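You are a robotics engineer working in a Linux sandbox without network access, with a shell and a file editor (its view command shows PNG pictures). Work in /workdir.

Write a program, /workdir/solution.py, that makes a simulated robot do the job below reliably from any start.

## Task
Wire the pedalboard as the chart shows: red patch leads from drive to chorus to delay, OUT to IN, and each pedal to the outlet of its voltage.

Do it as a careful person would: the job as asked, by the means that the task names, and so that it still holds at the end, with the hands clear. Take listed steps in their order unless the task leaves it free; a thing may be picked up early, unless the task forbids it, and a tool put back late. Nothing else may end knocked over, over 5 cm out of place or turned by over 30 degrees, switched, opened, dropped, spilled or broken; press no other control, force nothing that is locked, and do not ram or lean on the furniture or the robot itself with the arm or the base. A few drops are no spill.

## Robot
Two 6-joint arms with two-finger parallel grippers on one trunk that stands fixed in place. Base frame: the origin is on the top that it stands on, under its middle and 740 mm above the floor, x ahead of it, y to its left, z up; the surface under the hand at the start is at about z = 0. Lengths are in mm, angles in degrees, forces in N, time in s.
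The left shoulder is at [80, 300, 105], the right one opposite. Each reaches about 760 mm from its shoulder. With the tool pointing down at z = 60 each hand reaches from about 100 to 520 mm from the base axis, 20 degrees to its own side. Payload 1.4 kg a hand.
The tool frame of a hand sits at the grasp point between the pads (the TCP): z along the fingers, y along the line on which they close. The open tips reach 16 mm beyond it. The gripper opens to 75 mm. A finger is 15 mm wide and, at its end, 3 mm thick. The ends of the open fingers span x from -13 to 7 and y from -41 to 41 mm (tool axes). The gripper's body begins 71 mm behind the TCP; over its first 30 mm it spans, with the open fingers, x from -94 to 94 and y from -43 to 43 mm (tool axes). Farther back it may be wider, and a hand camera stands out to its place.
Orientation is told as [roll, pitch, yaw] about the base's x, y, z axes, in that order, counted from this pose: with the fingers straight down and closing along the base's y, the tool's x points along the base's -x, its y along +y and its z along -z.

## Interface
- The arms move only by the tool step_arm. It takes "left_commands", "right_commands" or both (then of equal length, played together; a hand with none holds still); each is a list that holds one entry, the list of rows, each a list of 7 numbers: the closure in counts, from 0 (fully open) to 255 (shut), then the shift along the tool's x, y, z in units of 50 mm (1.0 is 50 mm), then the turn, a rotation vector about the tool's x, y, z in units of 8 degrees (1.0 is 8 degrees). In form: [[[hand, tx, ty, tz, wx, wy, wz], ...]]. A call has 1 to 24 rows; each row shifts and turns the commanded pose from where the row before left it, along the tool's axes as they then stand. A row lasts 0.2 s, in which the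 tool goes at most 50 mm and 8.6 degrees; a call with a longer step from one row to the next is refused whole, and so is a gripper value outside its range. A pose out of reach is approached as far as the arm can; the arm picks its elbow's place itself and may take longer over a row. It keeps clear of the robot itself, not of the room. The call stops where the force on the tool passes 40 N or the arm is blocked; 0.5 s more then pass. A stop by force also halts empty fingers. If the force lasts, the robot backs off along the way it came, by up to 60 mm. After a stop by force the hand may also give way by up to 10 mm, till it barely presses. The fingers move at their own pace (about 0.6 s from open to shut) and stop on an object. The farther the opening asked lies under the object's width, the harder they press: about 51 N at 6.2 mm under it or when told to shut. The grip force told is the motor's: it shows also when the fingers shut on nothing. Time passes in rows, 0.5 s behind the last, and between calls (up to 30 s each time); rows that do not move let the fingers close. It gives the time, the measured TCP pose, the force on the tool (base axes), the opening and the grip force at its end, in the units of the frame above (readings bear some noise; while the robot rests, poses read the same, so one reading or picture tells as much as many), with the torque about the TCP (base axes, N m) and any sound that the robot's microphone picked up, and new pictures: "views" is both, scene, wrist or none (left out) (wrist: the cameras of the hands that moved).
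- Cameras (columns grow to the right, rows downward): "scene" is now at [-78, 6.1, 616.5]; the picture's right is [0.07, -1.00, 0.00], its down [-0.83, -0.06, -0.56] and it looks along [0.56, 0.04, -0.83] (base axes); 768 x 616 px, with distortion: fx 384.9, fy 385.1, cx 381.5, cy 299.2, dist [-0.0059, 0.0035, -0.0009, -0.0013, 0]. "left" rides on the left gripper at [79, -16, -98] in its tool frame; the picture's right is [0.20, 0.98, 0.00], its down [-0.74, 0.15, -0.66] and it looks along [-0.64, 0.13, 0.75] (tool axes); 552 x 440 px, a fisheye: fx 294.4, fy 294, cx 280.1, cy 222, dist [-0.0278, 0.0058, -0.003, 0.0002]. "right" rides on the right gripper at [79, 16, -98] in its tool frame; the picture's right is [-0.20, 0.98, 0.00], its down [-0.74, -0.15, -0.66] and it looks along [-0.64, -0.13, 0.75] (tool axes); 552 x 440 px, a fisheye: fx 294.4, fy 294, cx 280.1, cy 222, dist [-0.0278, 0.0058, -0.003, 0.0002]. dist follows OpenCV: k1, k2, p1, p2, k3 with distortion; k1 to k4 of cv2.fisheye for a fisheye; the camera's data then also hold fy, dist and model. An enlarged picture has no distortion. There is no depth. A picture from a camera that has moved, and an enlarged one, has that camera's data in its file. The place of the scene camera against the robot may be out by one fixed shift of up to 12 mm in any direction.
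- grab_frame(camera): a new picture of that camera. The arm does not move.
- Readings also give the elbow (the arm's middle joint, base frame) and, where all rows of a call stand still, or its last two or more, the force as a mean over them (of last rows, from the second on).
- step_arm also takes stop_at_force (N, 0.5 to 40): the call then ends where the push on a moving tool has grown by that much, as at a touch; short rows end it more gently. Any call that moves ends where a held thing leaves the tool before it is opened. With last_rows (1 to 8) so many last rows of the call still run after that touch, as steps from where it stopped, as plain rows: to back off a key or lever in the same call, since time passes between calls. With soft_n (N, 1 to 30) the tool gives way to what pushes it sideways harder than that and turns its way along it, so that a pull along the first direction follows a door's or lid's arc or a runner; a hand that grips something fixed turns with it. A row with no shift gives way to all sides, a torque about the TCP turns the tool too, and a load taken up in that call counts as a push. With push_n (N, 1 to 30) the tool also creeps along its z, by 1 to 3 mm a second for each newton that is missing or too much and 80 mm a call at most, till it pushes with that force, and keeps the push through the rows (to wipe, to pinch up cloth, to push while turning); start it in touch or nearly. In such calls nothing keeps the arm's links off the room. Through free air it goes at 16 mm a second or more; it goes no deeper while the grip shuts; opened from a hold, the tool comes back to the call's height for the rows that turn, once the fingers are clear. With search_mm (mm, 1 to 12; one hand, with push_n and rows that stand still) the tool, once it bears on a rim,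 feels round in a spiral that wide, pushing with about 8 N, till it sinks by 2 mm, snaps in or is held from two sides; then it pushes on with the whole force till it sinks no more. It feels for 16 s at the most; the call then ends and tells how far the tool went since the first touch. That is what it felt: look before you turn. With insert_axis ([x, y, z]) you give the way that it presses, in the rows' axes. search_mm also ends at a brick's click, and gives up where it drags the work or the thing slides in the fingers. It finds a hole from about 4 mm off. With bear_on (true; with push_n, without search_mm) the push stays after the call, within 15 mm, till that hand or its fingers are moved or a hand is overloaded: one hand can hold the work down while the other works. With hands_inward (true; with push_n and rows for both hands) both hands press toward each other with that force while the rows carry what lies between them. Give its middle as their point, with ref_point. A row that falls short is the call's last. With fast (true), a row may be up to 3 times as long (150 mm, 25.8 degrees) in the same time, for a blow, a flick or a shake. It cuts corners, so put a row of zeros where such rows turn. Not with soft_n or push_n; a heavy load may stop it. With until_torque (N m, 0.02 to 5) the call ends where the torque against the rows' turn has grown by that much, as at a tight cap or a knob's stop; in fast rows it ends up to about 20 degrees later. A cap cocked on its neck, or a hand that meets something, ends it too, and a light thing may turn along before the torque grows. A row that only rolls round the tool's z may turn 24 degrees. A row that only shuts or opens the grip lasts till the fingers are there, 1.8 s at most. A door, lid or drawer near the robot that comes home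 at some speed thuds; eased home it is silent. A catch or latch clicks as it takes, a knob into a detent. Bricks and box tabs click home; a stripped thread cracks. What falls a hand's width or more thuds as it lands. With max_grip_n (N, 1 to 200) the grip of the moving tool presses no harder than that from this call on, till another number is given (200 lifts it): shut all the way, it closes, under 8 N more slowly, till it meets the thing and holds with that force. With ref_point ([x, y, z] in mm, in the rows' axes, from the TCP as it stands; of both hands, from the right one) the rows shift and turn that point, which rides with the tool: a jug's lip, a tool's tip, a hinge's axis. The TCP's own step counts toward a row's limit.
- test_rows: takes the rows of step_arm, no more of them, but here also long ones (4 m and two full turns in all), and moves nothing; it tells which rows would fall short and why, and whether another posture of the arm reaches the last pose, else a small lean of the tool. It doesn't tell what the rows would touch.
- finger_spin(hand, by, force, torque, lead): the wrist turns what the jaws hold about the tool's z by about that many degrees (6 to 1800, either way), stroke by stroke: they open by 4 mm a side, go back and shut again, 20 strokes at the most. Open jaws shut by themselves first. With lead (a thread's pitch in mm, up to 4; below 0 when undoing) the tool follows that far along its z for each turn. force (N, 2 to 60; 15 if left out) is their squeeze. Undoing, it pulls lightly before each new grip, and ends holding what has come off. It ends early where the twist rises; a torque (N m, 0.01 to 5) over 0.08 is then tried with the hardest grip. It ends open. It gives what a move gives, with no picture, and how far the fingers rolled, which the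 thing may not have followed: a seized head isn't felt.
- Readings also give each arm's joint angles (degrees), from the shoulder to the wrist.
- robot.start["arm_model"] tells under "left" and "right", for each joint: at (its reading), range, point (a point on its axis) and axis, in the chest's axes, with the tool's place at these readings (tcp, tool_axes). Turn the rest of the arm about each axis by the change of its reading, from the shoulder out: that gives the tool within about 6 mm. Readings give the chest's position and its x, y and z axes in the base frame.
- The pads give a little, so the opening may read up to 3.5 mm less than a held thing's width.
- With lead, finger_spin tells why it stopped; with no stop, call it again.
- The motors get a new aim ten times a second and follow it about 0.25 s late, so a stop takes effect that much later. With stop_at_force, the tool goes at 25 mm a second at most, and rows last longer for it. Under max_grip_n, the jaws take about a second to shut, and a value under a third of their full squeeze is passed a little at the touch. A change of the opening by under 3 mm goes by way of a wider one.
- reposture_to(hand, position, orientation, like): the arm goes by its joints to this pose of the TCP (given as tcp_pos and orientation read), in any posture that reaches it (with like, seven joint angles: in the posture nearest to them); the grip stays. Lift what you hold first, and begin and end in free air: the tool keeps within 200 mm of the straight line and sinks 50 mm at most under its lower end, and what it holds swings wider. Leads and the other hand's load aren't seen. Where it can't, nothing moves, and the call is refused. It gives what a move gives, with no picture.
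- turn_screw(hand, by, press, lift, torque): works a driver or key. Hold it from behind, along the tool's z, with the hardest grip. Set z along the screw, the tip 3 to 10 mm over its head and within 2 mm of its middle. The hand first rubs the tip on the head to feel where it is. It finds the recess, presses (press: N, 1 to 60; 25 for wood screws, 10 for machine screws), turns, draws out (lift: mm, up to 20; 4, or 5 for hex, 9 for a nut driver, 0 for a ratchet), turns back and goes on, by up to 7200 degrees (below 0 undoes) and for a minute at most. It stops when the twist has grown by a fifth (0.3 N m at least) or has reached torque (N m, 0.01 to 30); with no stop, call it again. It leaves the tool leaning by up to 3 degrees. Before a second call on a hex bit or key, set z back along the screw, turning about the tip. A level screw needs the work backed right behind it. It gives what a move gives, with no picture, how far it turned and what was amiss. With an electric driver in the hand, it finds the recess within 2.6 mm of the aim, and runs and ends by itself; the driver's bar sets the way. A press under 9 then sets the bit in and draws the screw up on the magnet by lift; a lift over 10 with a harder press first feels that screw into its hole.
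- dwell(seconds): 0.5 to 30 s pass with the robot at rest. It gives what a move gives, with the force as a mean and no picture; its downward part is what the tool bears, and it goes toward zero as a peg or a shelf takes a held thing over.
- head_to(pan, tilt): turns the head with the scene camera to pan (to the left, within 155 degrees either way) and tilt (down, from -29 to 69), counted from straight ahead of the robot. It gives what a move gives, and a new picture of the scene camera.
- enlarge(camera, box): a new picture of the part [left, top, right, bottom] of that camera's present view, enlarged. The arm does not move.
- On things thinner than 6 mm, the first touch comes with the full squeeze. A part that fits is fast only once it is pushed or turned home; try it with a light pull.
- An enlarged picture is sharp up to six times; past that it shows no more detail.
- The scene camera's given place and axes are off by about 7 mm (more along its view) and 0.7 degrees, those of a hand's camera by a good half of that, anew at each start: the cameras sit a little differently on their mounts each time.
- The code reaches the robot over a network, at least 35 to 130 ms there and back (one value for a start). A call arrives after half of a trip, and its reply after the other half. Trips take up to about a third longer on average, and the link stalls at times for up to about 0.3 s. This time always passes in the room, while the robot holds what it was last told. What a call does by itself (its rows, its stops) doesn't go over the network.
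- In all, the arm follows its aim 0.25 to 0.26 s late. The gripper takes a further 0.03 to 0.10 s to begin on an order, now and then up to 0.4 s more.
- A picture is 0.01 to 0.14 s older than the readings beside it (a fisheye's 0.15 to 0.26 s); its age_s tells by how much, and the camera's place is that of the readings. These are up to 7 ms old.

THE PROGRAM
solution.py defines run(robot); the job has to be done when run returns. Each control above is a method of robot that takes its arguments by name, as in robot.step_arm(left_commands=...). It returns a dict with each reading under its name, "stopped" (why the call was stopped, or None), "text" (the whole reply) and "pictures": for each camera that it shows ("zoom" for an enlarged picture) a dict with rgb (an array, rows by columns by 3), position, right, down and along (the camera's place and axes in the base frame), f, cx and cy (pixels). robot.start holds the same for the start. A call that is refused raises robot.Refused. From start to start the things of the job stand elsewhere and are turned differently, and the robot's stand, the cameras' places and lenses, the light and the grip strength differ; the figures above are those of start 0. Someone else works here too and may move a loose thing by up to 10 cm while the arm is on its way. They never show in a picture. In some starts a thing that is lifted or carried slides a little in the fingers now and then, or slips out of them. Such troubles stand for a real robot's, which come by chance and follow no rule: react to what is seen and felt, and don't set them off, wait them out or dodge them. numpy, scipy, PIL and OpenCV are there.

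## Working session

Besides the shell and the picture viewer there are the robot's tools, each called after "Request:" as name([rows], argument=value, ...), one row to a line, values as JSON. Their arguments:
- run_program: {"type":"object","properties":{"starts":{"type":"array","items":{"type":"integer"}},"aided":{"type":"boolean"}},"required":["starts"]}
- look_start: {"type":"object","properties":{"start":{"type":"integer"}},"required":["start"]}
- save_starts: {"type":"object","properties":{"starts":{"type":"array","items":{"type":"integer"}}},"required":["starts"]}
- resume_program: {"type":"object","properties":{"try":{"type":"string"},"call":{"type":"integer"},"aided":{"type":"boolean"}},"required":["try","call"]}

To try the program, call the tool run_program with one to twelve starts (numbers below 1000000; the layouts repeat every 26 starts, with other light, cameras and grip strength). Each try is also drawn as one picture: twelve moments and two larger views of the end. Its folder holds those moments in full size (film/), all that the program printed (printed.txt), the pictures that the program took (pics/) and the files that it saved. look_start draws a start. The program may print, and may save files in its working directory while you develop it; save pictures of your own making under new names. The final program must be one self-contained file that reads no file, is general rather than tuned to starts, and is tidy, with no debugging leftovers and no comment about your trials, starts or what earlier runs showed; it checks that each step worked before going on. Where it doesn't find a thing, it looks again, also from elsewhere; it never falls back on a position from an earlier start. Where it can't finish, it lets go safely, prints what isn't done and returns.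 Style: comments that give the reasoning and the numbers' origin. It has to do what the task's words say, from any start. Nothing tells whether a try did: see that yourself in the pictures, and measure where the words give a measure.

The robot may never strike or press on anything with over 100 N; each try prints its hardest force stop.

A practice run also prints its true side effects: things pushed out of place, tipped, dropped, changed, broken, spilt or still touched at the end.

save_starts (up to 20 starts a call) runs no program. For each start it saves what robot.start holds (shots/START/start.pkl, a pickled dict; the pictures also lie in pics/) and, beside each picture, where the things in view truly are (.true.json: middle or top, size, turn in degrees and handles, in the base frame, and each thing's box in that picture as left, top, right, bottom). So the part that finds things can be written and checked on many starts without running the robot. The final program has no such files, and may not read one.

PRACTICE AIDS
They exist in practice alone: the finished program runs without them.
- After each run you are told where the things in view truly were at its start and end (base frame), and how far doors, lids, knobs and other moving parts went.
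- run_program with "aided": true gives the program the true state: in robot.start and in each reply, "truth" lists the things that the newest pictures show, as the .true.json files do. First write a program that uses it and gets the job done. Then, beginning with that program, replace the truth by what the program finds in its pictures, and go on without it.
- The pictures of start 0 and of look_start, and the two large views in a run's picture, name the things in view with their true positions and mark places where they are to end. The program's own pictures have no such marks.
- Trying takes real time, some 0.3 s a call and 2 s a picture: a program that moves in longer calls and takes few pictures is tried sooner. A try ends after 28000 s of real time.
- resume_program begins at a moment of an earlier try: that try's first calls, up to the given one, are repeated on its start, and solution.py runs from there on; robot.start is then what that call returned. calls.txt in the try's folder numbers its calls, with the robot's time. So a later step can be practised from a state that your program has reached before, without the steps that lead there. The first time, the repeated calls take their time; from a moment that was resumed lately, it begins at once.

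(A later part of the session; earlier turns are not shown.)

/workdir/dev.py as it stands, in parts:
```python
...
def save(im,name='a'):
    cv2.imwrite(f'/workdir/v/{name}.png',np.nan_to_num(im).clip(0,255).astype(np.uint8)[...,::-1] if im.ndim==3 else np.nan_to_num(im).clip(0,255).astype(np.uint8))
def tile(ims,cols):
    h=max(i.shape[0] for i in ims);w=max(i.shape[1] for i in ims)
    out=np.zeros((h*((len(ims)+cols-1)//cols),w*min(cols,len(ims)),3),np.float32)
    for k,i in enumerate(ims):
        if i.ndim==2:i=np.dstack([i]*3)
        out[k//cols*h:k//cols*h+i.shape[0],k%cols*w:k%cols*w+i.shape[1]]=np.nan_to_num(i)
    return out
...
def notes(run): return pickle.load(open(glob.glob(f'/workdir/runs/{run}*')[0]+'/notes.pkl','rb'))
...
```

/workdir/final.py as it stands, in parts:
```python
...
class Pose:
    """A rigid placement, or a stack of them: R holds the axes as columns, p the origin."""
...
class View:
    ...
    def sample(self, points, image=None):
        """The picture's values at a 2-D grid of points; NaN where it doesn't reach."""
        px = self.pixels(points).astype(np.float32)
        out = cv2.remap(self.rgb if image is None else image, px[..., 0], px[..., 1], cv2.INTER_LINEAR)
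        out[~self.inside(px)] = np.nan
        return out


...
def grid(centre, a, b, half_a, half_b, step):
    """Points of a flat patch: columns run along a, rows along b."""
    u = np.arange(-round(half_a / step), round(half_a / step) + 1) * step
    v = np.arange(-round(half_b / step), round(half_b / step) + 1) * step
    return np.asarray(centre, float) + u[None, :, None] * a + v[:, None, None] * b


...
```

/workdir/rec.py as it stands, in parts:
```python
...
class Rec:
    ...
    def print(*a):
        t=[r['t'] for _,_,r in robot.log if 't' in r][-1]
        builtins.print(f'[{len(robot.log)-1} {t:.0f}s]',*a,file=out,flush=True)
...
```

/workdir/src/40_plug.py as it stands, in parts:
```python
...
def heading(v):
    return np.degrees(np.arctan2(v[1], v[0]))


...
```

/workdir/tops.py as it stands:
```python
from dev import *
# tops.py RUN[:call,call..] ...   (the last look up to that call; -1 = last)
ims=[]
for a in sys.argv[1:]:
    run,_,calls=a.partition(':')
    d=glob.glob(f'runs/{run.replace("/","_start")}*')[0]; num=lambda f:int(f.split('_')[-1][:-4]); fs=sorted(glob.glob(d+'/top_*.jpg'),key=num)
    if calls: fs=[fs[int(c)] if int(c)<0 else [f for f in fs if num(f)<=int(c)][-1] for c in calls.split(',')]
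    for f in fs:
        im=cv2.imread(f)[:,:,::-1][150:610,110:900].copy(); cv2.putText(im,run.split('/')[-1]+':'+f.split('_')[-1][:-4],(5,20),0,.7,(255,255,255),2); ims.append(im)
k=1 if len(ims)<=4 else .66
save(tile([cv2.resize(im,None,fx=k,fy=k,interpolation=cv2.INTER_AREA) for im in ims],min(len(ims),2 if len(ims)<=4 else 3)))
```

View /workdir/v/a.png

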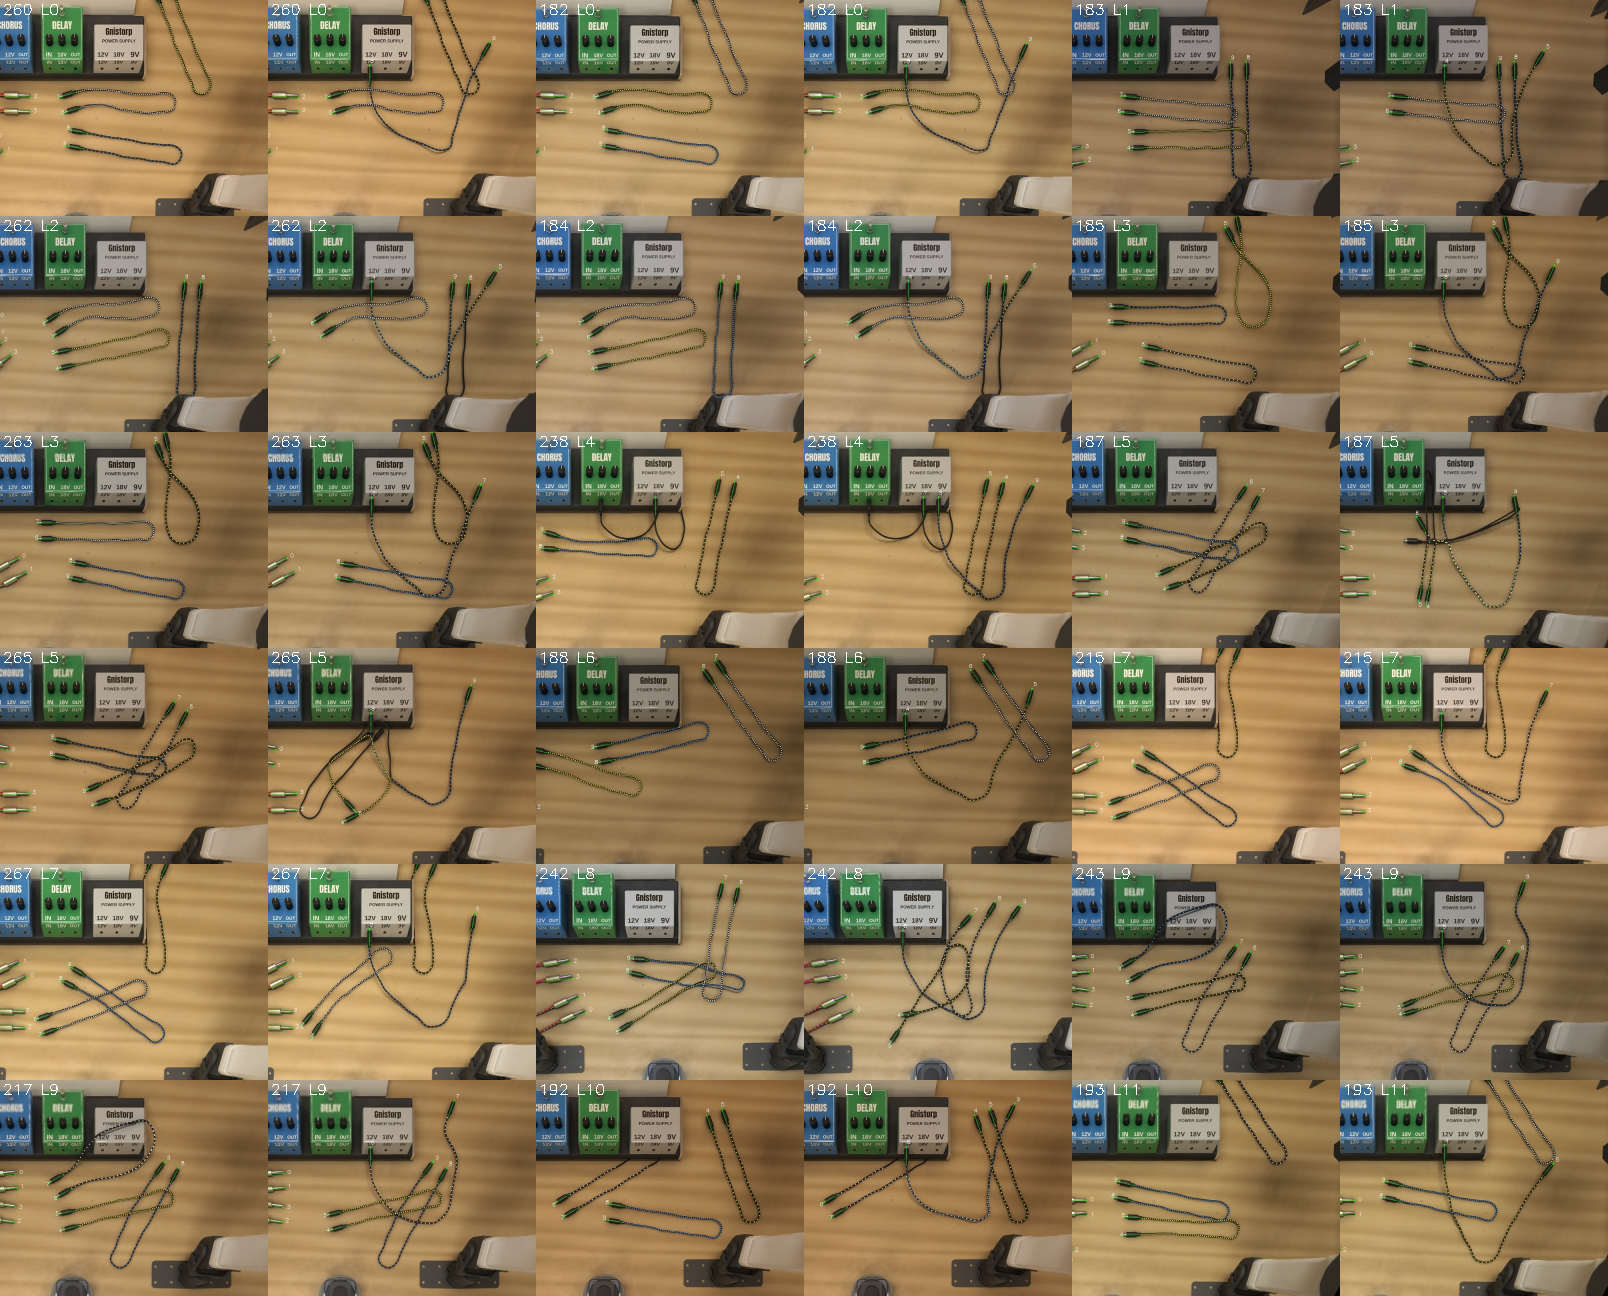

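View /workdir/v/b.png

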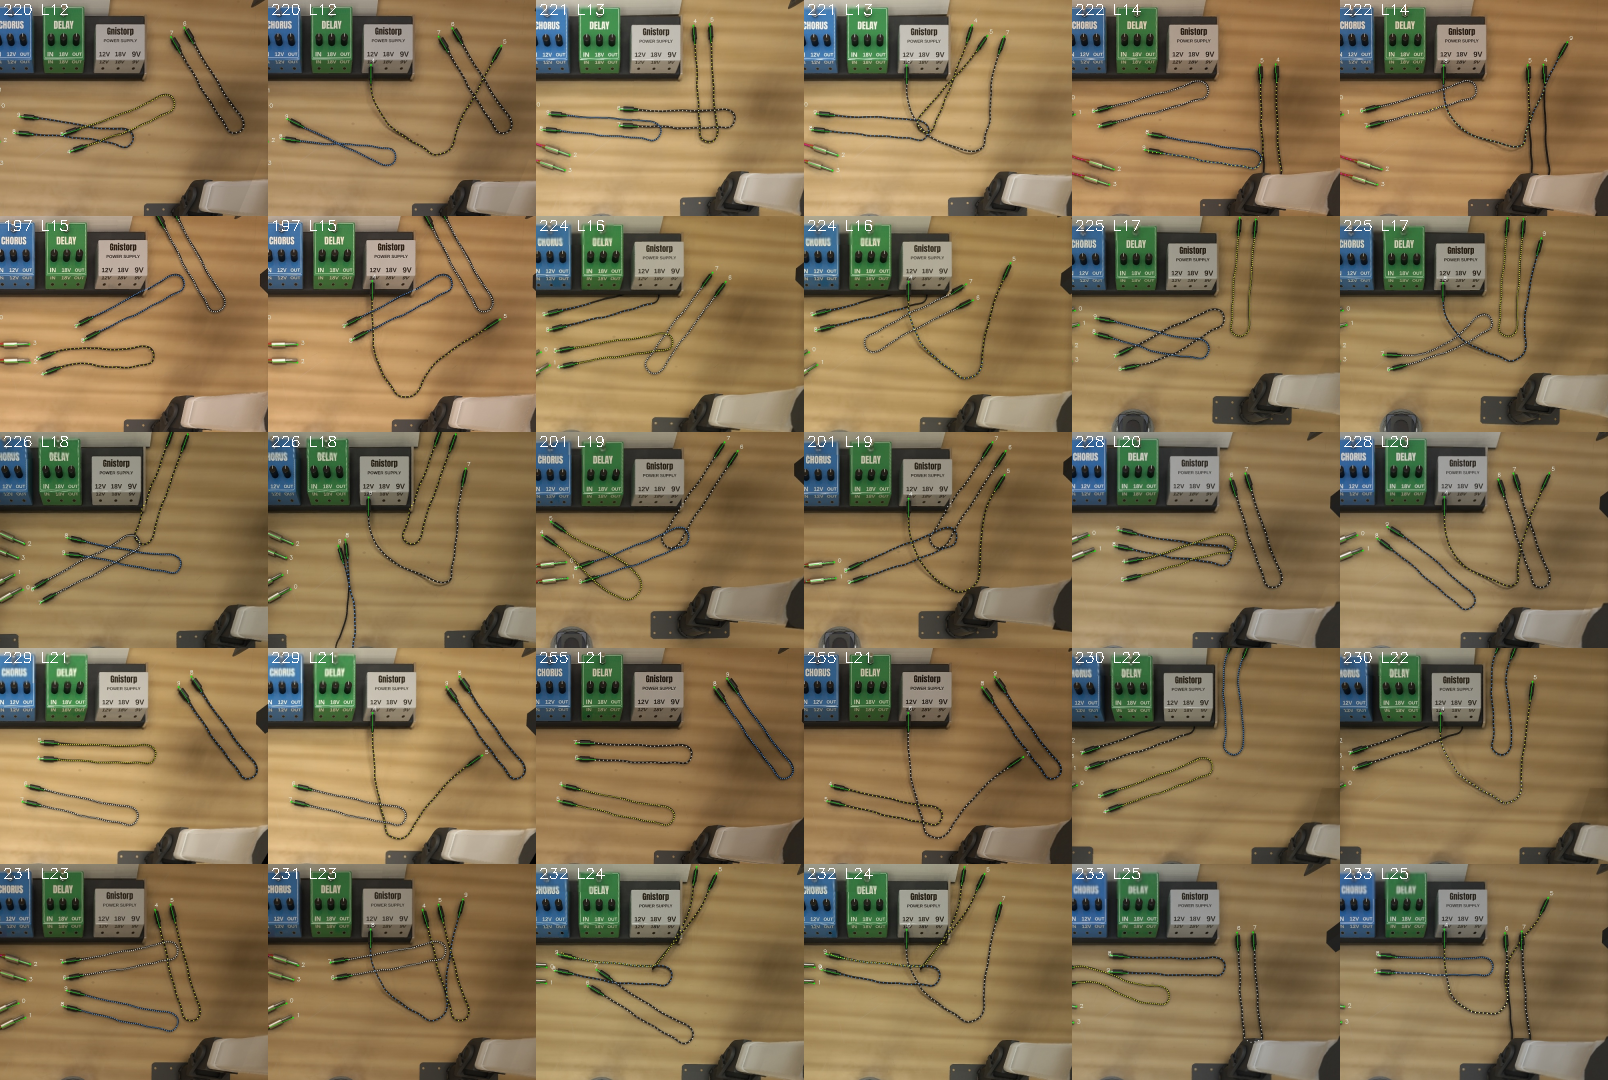

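```bash
cd /workdir && python tops.py 035/243:119,193,227,437,486,533,594,696,757,830,1065,-1; cat > t67.py <<'EOF'
from d3 import *
log=loadlog('035_start230')
for i in (152,153,154,216,217,218):
    n,k,r=log[i]
    if n=='step_arm': print(i,r['right_tcp_pos'],r['right_orientation'],r['right_joint angles'],r['right_elbow'],r['right_force'],r['stopped'],[l for l in r['text'].split('\n') if 'block' in l])
EOF
python t67.py; grep -n "^\[\(1[2-9][0-9]\|2[0-9][0-9]\|3[01][0-9]\) " runs/035_start230/out.txt | grep -v " up \| down \|fit\|trace" | cut -c1-220
```

```text
152 [257.2, -163.7, 685.4] [-176.1, -51.1, -150.1] [36.0, -24.7, 0.0, 65.6, 10.3, 90.9, -3.9] [-11.2, -354.1, 346.0] [-1.8, 3.6, 4.0] None []
153 [263.5, -162.6, 578.9] [-176.1, -74.9, -150.7] [36.2, -30.0, 0.0, 70.6, 34.2, 92.7, -1.8] [-30.1, -365.2, 335.2] [-1.1, 1.2, 1.4] None []
154 [245.5, -114.1, 552.0] [-170.9, -81.1, -145.0] [47.4, -28.0, 0.0, 70.8, 38.4, 93.2, -1.9] [-9.1, -377.8, 335.3] [-1.7, 1.5, -1.8] stopped in row 6 (right hand): the arm was blocked; the commanded pose is now the measured one ['stopped in row 6 (right hand): the arm was blocked; the commanded pose is now the measured one']
216 [278.8, -159.3, 580.5] [-175.8, -74.9, -152.3] [34.4, -27.9, 0.0, 70.1, 32.7, 92.2, -1.7] [-22.4, -359.8, 337.0] [1.5, 0.3, 4.0] None []
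217 [244.4, -122.5, 540.9] [-166.3, -83.2, -150.7] [46.3, -29.2, 0.0, 71.5, 41.0, 93.2, -2.0] [-16.0, -380.7, 335.5] [-0.1, 1.8, -1.3] stopped in row 8 (right hand): the arm was blocked (forearm on something outside); the commanded pose is now the measured one ['stopped in row 8 (right hand): the arm was blocked (forearm on something outside); the commanded pose is now the measured one']
218 [265.4, -83.0, 135.9] [0.8, -24.9, 45.9] [46.1, -7.6, 0.0, 110.1, 52.6, 89.3, 0.2] [48.4, -311.5, 367.9] [3.6, 2.3, 2.1] None []
57:[124 145s] STEP hoist 6 [-94.1  52.7] 109 right cost 7.8 ('supply', 2) ([-116.0, -260.0], -54) ('pitch', 30, '')
62:[131 161s]    round 11.5 0.0
64:[138 167s]    gap 9.6
77:[154 199s]    first the right arm was stopped (stopped in row 6 (right hand): the arm was blocked; the commanded pose is now the measured one)
78:[165 212s]    held back [-12.  -10.  -14.5  -1.8   1.2   1.3]
80:[166 213s] Setback: the right arm was held back
81:[175 223s] look base [-390.1 -146.8] -0.6 [1.0, 0.99, 0.95, 0.84, None, 1.0, 1.0, 0.8, 1.0, 1.0] mates 0-1:14 2-3:14 4-5:14 6-7:14 8-9:14
82:[188 223s] STEP hoist 6 [-87.4 -30.7] 56 right cost 3.4 ('supply', 2) ([-106.0, -263.0], -45) ('pitch', 20, '')
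87:[194 236s]    round 11.4 0.0
89:[201 242s]    gap 9.8
102:[217 274s]    first the right arm was stopped (stopped in row 8 (right hand): the arm was blocked (forearm on something outside); the commanded pose is now the measured one)
103:[228 287s]    held back [ -7.8 -11.8 -14.6  -1.9   1.2   0.3]
105:[229 288s] Setback: the right arm was held back
106:[238 296s] look base [-390.1 -146.8] -0.6 [0.99, 0.99, 0.95, 0.84, None, 1.0, 1.0, 1.0, 1.0, 1.0] mates 0-1:14 2-3:14 4-5:14 6-7:14 8-9:14
107:[251 296s] STEP carry 6 [-109.8  -38.2] 51 right cost 4.7 None ([-115.0, -95.0], 60) ('pitch', 20, '')
112:[257 310s]    round 11.5 0.0
114:[264 316s]    gap 9.4
115:[276 326s] look base [-390.1 -146.8] -0.6 [1.0, 0.99, 0.96, 0.83, None, 1.0, 1.0, 1.0, 1.0, 1.0] mates 0-1:14 2-3:14 4-5:14 6-7:14 8-9:14
116:[289 326s] STEP tow 6 [-116.3  -98.6] 55 left cost 5.2 None ([-132.0, -124.0], 57) ([-139.0, -133.0], [-154.0, -159.0])
117:[292 338s]    cable at (np.float64(0.9721050626394332), array([-1.6,  1.2, -0. ]))
121:[296 343s]    pinch 3.0 6.1
123:[297 344s] Setback: the left arm was stopped (stopped in row 1 (left hand): the held thing left the tool; the commanded pose is now the measured one)
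124:[305 352s] look base [-390.1 -146.8] -0.6 [1.0, 0.99, 0.96, 0.84, None, 1.0, 1.0, 1.0, 1.0, 1.0] mates 0-1:14 2-3:14 4-5:14 6-7:14 8-9:14
125:[318 352s] STEP hoist 6 [-111.2 -104.4] 51 right cost 5.3 ('supply', 2) ([-116.0, -260.0], -54) ('pitch', 20, '')
```

View /workdir/v/a.png

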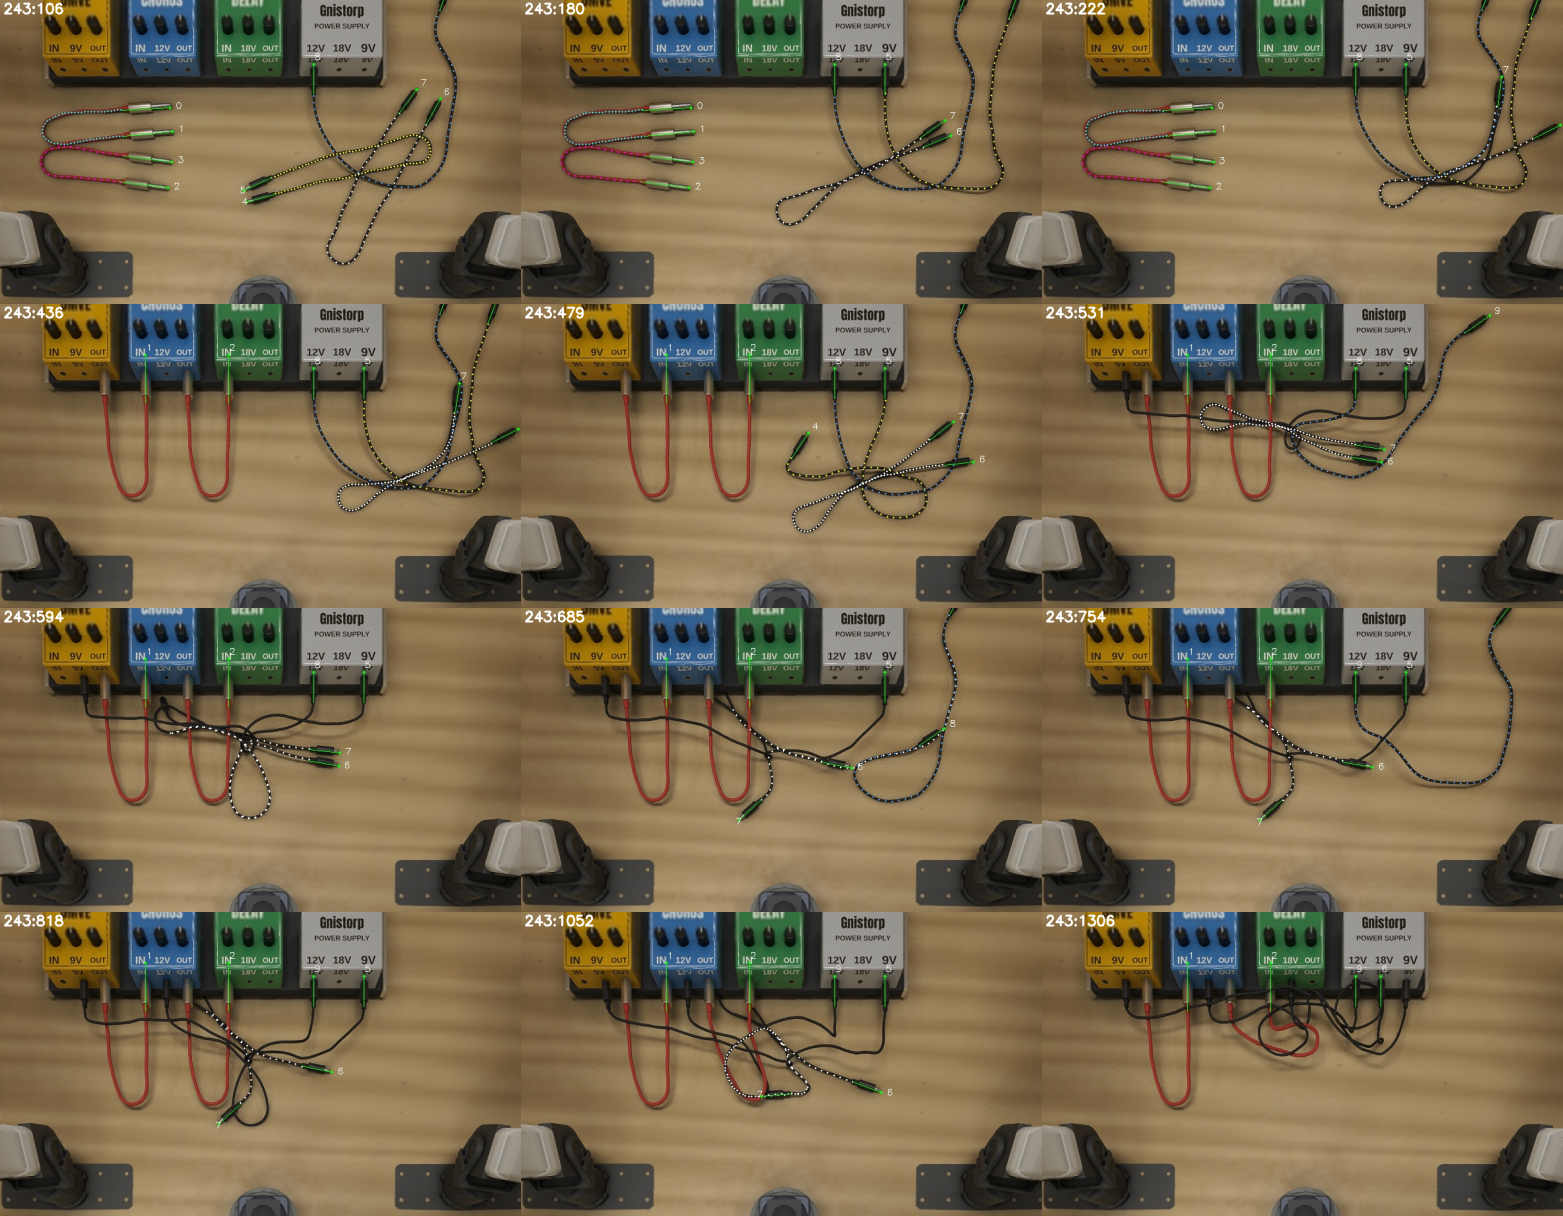

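```bash
cd /workdir && ls runs/035_start230 runs/035_start230/film | head -60 | tr '\n' ' '; python - <<'EOF'
import cv2,glob,numpy as np
fs=sorted(glob.glob('runs/035_start230/film/*'))
print(len(fs))
EOF
```

```text
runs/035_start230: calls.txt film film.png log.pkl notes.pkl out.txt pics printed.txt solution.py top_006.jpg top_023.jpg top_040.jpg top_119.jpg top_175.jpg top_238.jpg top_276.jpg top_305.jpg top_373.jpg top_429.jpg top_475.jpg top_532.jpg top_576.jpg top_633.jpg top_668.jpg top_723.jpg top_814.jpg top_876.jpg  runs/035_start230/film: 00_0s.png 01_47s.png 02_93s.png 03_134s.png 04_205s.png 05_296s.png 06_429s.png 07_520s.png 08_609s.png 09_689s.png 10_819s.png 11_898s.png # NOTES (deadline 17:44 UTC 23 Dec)
12
```

Request:
look_start(start=230)

```text
t: 0.0
left_tcp_pos: [397.3, 294.4, 113.7]
left_orientation: [-0.7, 0.7, 0.1]
left_force: [0.3, -0.3, 0.0]
left_torque: [-0.01, 0.0, 0.05]
left_finger_gap: 75.2
left_finger_force: 0.0
left_joint angles: [0.6, 25.1, 0.0, 76.5, 79.0, 89.3, 0.7]
left_elbow: [190.5, 300.8, 344.4]
right_tcp_pos: [398.0, -294.0, 121.9]
right_orientation: [0.6, 1.2, -0.2]
right_force: [-0.1, -0.5, 0.0]
right_torque: [-0.02, -0.01, 0.0]
right_finger_gap: 75.1
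right_finger_force: 0.0
right_joint angles: [0.6, 25.9, 0.0, 73.6, 81.7, 89.4, 0.8]
right_elbow: [196.4, -299.8, 344.5]
chest position: [-0.0, 0.3, 104.8]
chest axes: [[1.0, 0.0, 0.0], [0.0, 1.0, 0.0], [0.0, 0.0, 1.0]]
head pan, tilt: [19.7, 56.6]
pictures: runs/036_start230/pics/000_scene.png, runs/036_start230/pics/000_right.png, runs/036_start230/pics/000_left.png
```

```bash
cd /workdir && python - <<'EOF'
from dev import *
ims=[cv2.imread(f)[:,:,::-1] for f in ('runs/036_start230/pics/000_scene.png','runs/036_start230/pics/000_right.png','runs/035_start230/film/04_205s.png','runs/035_start230/film/03_134s.png')]
print([i.shape for i in ims])
save(tile(ims,2))
EOF
```

```text
[(616, 768, 3), (440, 552, 3), (400, 640, 3), (400, 640, 3)]
```

View /workdir/v/a.png

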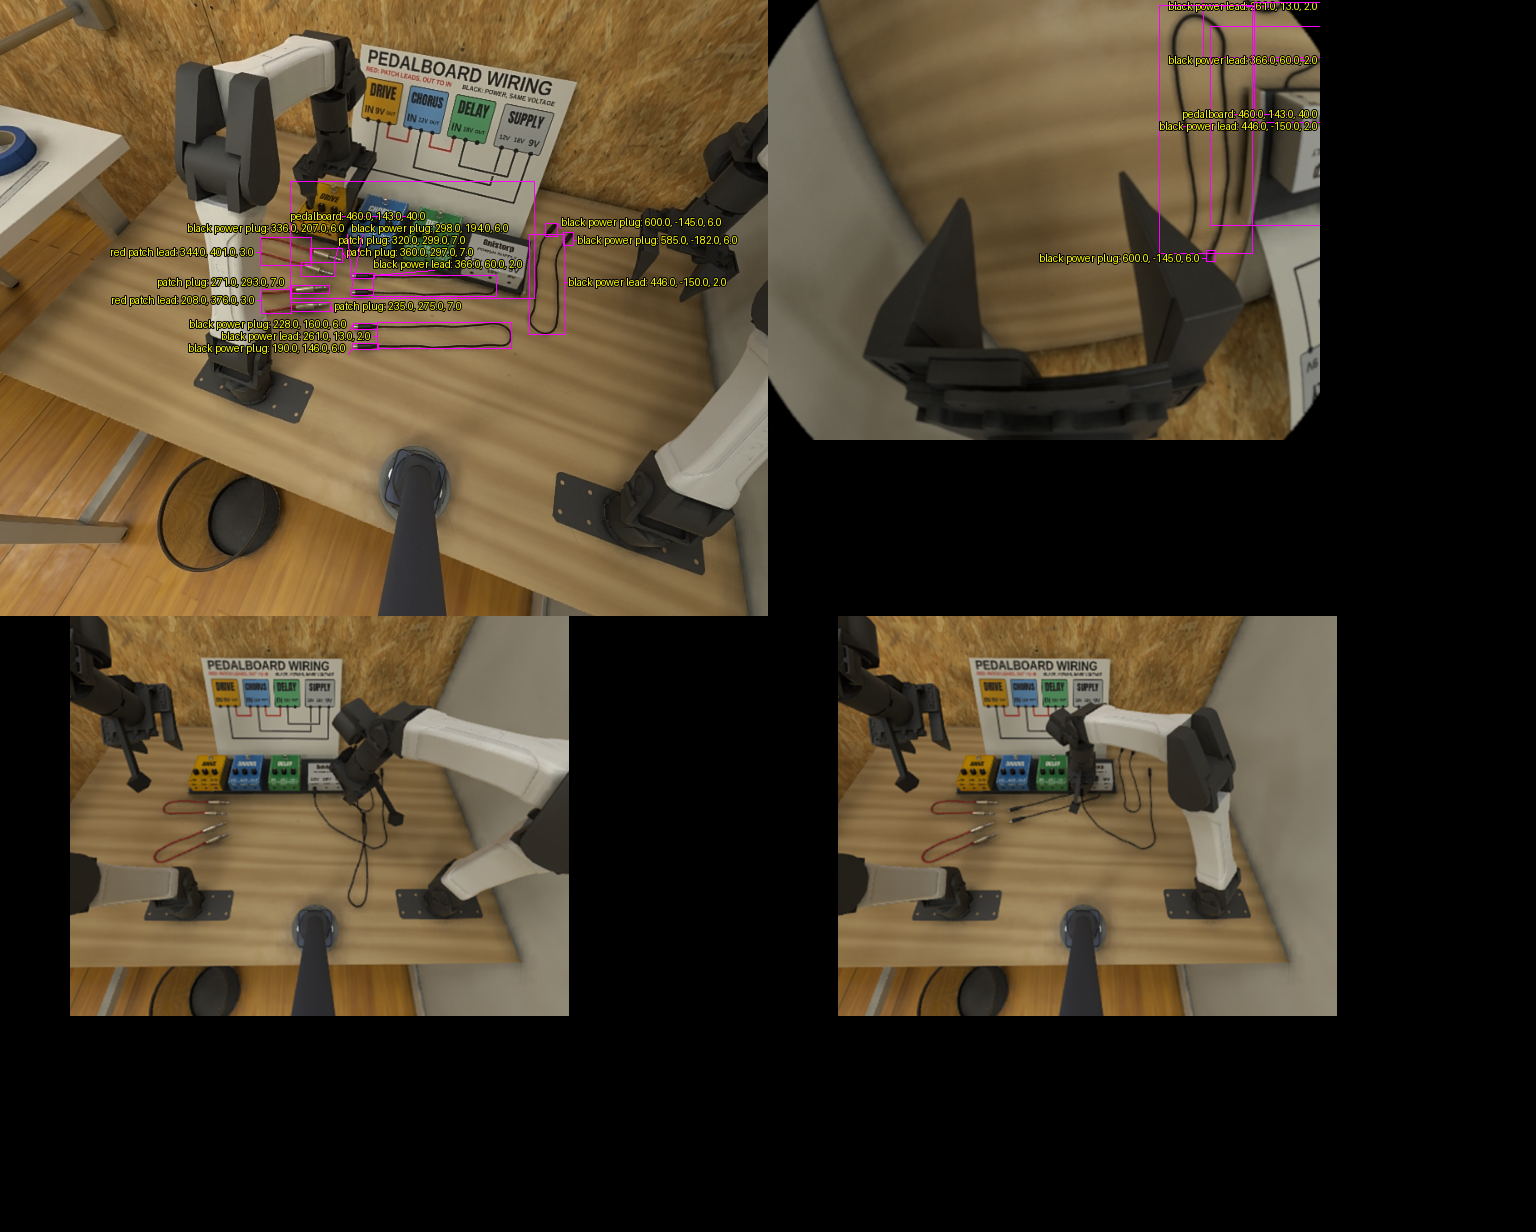

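```bash
cd /workdir && cat > t68.py <<'EOF'
from d3 import *
rows=[];ims=[]
for d in sorted(glob.glob('runs/03[3-5]_*'),key=lambda d:int(d.split('start')[1])%26):
    r=d[5:]; log=loadlog(r); nts=notes(r); looks=[(i,k) for w,i,k in nts if w=='look']
    i,k=looks[0]; w=[j for j in range(i+1) if log[j][0]=='head_to'][-1]
    v=pic(log,w); v.pose=Pose(*k['scene']); base=Pose(*k['base'])
    g=grid([-60,-600,0],-Y,-X,100,330,1.0); im=v.sample(g)
    tint=np.log(im[...,0]/im[...,2]); ys=g[0,:,1]
    prof=np.nanmedian(np.gradient(cv2.GaussianBlur(np.nan_to_num(tint),(0,0),1.5),axis=1)+0*tint,0)
    wall=ys[np.nanargmin(prof)] if np.isfinite(prof).any() else np.nan
    el=[(base(np.array(x['right_elbow']))[1],x['right_joint angles'],j) for j,(n,_,x) in enumerate(log) if 'right_elbow' in x]
    m=min(el,key=lambda e:e[0])
    print(r,int(r[9:])%26,'base',base.p[:2].round(),round(heading(base.R[:,0]),1),'wall',wall,'in base',round(wall-base.p[1]),'elbow',round(m[0]),'gap',round(m[0]-wall),m[1],m[2])
    ims.append(im[::2,::2])
save(tile(ims,17))
EOF
python t68.py 2>/dev/null
```

```text
035_start260 0 base [-390.  -85.] -0.1 wall -626.0 in base -541 elbow -434 gap 192 [52.0, -17.5, 0.0, 67.1, 39.0, 85.6, 2.3] 77
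033_start182 0 base [-385.  -79.] 0.8 wall -628.0 in base -549 elbow -453 gap 175 [50.8, -25.7, 0.0, 93.0, 75.2, 87.2, -0.6] 525
033_start183 1 base [-399.   18.] -0.7 wall -581.0 in base -599 elbow -363 gap 218 [52.0, -27.6, 0.0, 70.0, 45.1, 91.3, -1.1] 77
035_start262 2 base [-400.  -16.] -0.6 wall -597.0 in base -581 elbow -401 gap 196 [-29.7, 33.8, 0.0, 84.9, 57.6, 90.5, 19.0] 386
033_start184 2 base [-402.    5.] 0.0 wall -598.0 in base -603 elbow -375 gap 223 [52.9, -27.2, 0.0, 70.5, 44.0, 87.6, 2.0] 77
033_start185 3 base [-395.  -11.] 0.8 wall -604.0 in base -593 elbow -377 gap 227 [39.3, -29.1, 0.0, 93.4, 79.9, 88.4, -2.7] 169
035_start263 3 base [-378.  -19.] 0.3 wall -604.0 in base -585 elbow -377 gap 227 [38.4, -25.1, 0.0, 70.9, 43.2, 78.8, -0.7] 169
035_start238 4 base [-401.   -0.] -0.2 wall -598.0 in base -598 elbow -343 gap 255 [-21.8, 20.6, 0.0, 104.1, 30.8, 92.7, 4.6] 471
033_start187 5 base [-407.  -53.] -0.5 wall -597.0 in base -544 elbow -457 gap 140 [68.3, -29.5, 0.0, 71.0, 49.7, 98.2, 2.9] 253
035_start265 5 base [-392.  -50.] 0.1 wall -598.0 in base -548 elbow -447 gap 151 [66.9, -28.5, 0.0, 69.4, 42.6, 90.1, 1.2] 137
033_start188 6 base [-376. -114.] 0.7 wall -602.0 in base -488 elbow -473 gap 129 [54.7, -20.1, 0.0, 90.3, 70.2, 84.4, -4.4] 150
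034_start215 7 base [-403. -104.] 1.1 wall -599.0 in base -495 elbow -442 gap 157 [29.7, -21.7, 0.0, 91.5, 76.3, 87.8, -5.6] 83
035_start267 7 base [-407. -101.] 0.1 wall -598.0 in base -497 elbow -440 gap 158 [20.9, -29.2, 0.0, 70.4, 41.9, 89.5, -3.5] 153
035_start242 8 base [-347. -206.] 1.8 wall -651.0 in base -445 elbow -566 gap 85 [43.9, -24.4, 0.0, 132.2, 49.7, 111.9, 50.9] 789
035_start243 9 base [-337.  -72.] -0.8 wall -617.0 in base -545 elbow -447 gap 170 [52.3, -25.8, 0.0, 70.5, 40.2, 92.8, -2.7] 614
034_start217 9 base [-325.  -66.] -0.5 wall -616.0 in base -550 elbow -443 gap 173 [44.4, -29.4, 0.0, 71.6, 50.6, 89.6, -1.6] 1070
033_start192 10 base [-333.  -64.] 0.5 wall -606.0 in base -542 elbow -436 gap 170 [48.1, -26.5, 0.0, 95.7, 76.7, 83.2, -6.2] 147
033_start193 11 base [-398.    9.] -1.1 wall -591.0 in base -600 elbow -360 gap 231 [53.4, -23.5, 0.0, 69.5, 43.7, 84.4, -3.6] 77
034_start220 12 base [-402.  -43.] 0.2 wall -596.0 in base -553 elbow -411 gap 185 [55.2, -22.5, 0.0, 69.3, 41.5, 91.5, 0.1] 77
034_start221 13 base [-401.  -55.] 1.1 wall -640.0 in base -585 elbow -408 gap 232 [42.3, -21.5, 0.0, 68.9, 39.0, 90.4, 2.2] 76
034_start222 14 base [-388.  -24.] 0.6 wall -606.0 in base -582 elbow -406 gap 200 [45.9, -30.3, 0.0, 70.2, 43.9, 84.4, -0.8] 77
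033_start197 15 base [-395.    6.] 0.2 wall -597.0 in base -603 elbow -366 gap 231 [63.3, -22.1, 0.0, 68.2, 38.3, 93.4, -2.9] 77
034_start224 16 base [-372.   18.] -0.9 wall -581.0 in base -599 elbow -342 gap 239 [59.5, -19.3, 0.0, 68.8, 36.5, 82.6, 5.1] 78
034_start225 17 base [-332.  -43.] -0.5 wall -593.0 in base -550 elbow -407 gap 186 [66.6, -19.1, 0.0, 67.2, 29.4, 89.2, -0.9] 153
035_start252 18 base [-395. -134.] 1.4 wall -624.0 in base -490 elbow -427 gap 197 [-6.6, -20.2, 0.0, 92.4, 72.3, 90.2, 0.3] 2
034_start226 18 base [-392. -144.] 1.3 wall -624.0 in base -480 elbow -492 gap 132 [23.0, -32.4, 0.0, 85.5, 73.3, 84.6, -2.4] 772
033_start201 19 base [-331.   20.] 0.8 wall -622.0 in base -642 elbow -355 gap 267 [54.0, -25.3, 0.0, 69.8, 42.7, 83.9, -1.1] 146
035_start228 20 base [-398.    2.] -0.1 wall -591.0 in base -593 elbow -354 gap 237 [47.1, -21.0, 0.0, 69.2, 40.4, 87.8, 2.7] 79
034_start229 21 base [-396.   20.] -0.8 wall -588.0 in base -608 elbow -337 gap 251 [61.8, -18.4, 0.0, 65.2, 37.5, 91.2, 0.6] 143
035_start255 21 base [-395.    3.] -0.7 wall -585.0 in base -588 elbow -358 gap 227 [60.9, -19.1, 0.0, 66.8, 28.0, 89.9, 0.2] 148
035_start230 22 base [-390. -147.] -0.6 wall -586.0 in base -439 elbow -527 gap 59 [46.3, -29.2, 0.0, 71.5, 41.0, 93.2, -2.0] 217
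034_start231 23 base [-385.  -73.] -0.2 wall -617.0 in base -544 elbow -440 gap 177 [62.4, -21.4, 0.0, 89.3, 69.3, 87.0, -0.8] 147
034_start232 24 base [-387.  -58.] -1.1 wall -653.0 in base -595 elbow -399 gap 254 [-15.9, 25.4, 0.0, 96.2, 37.3, 96.1, 14.5] 388
034_start233 25 base [-402.   15.] -0.5 wall -587.0 in base -602 elbow -339 gap 248 [-23.8, 24.0, 0.0, 100.0, 36.4, 91.4, 8.6] 400
```

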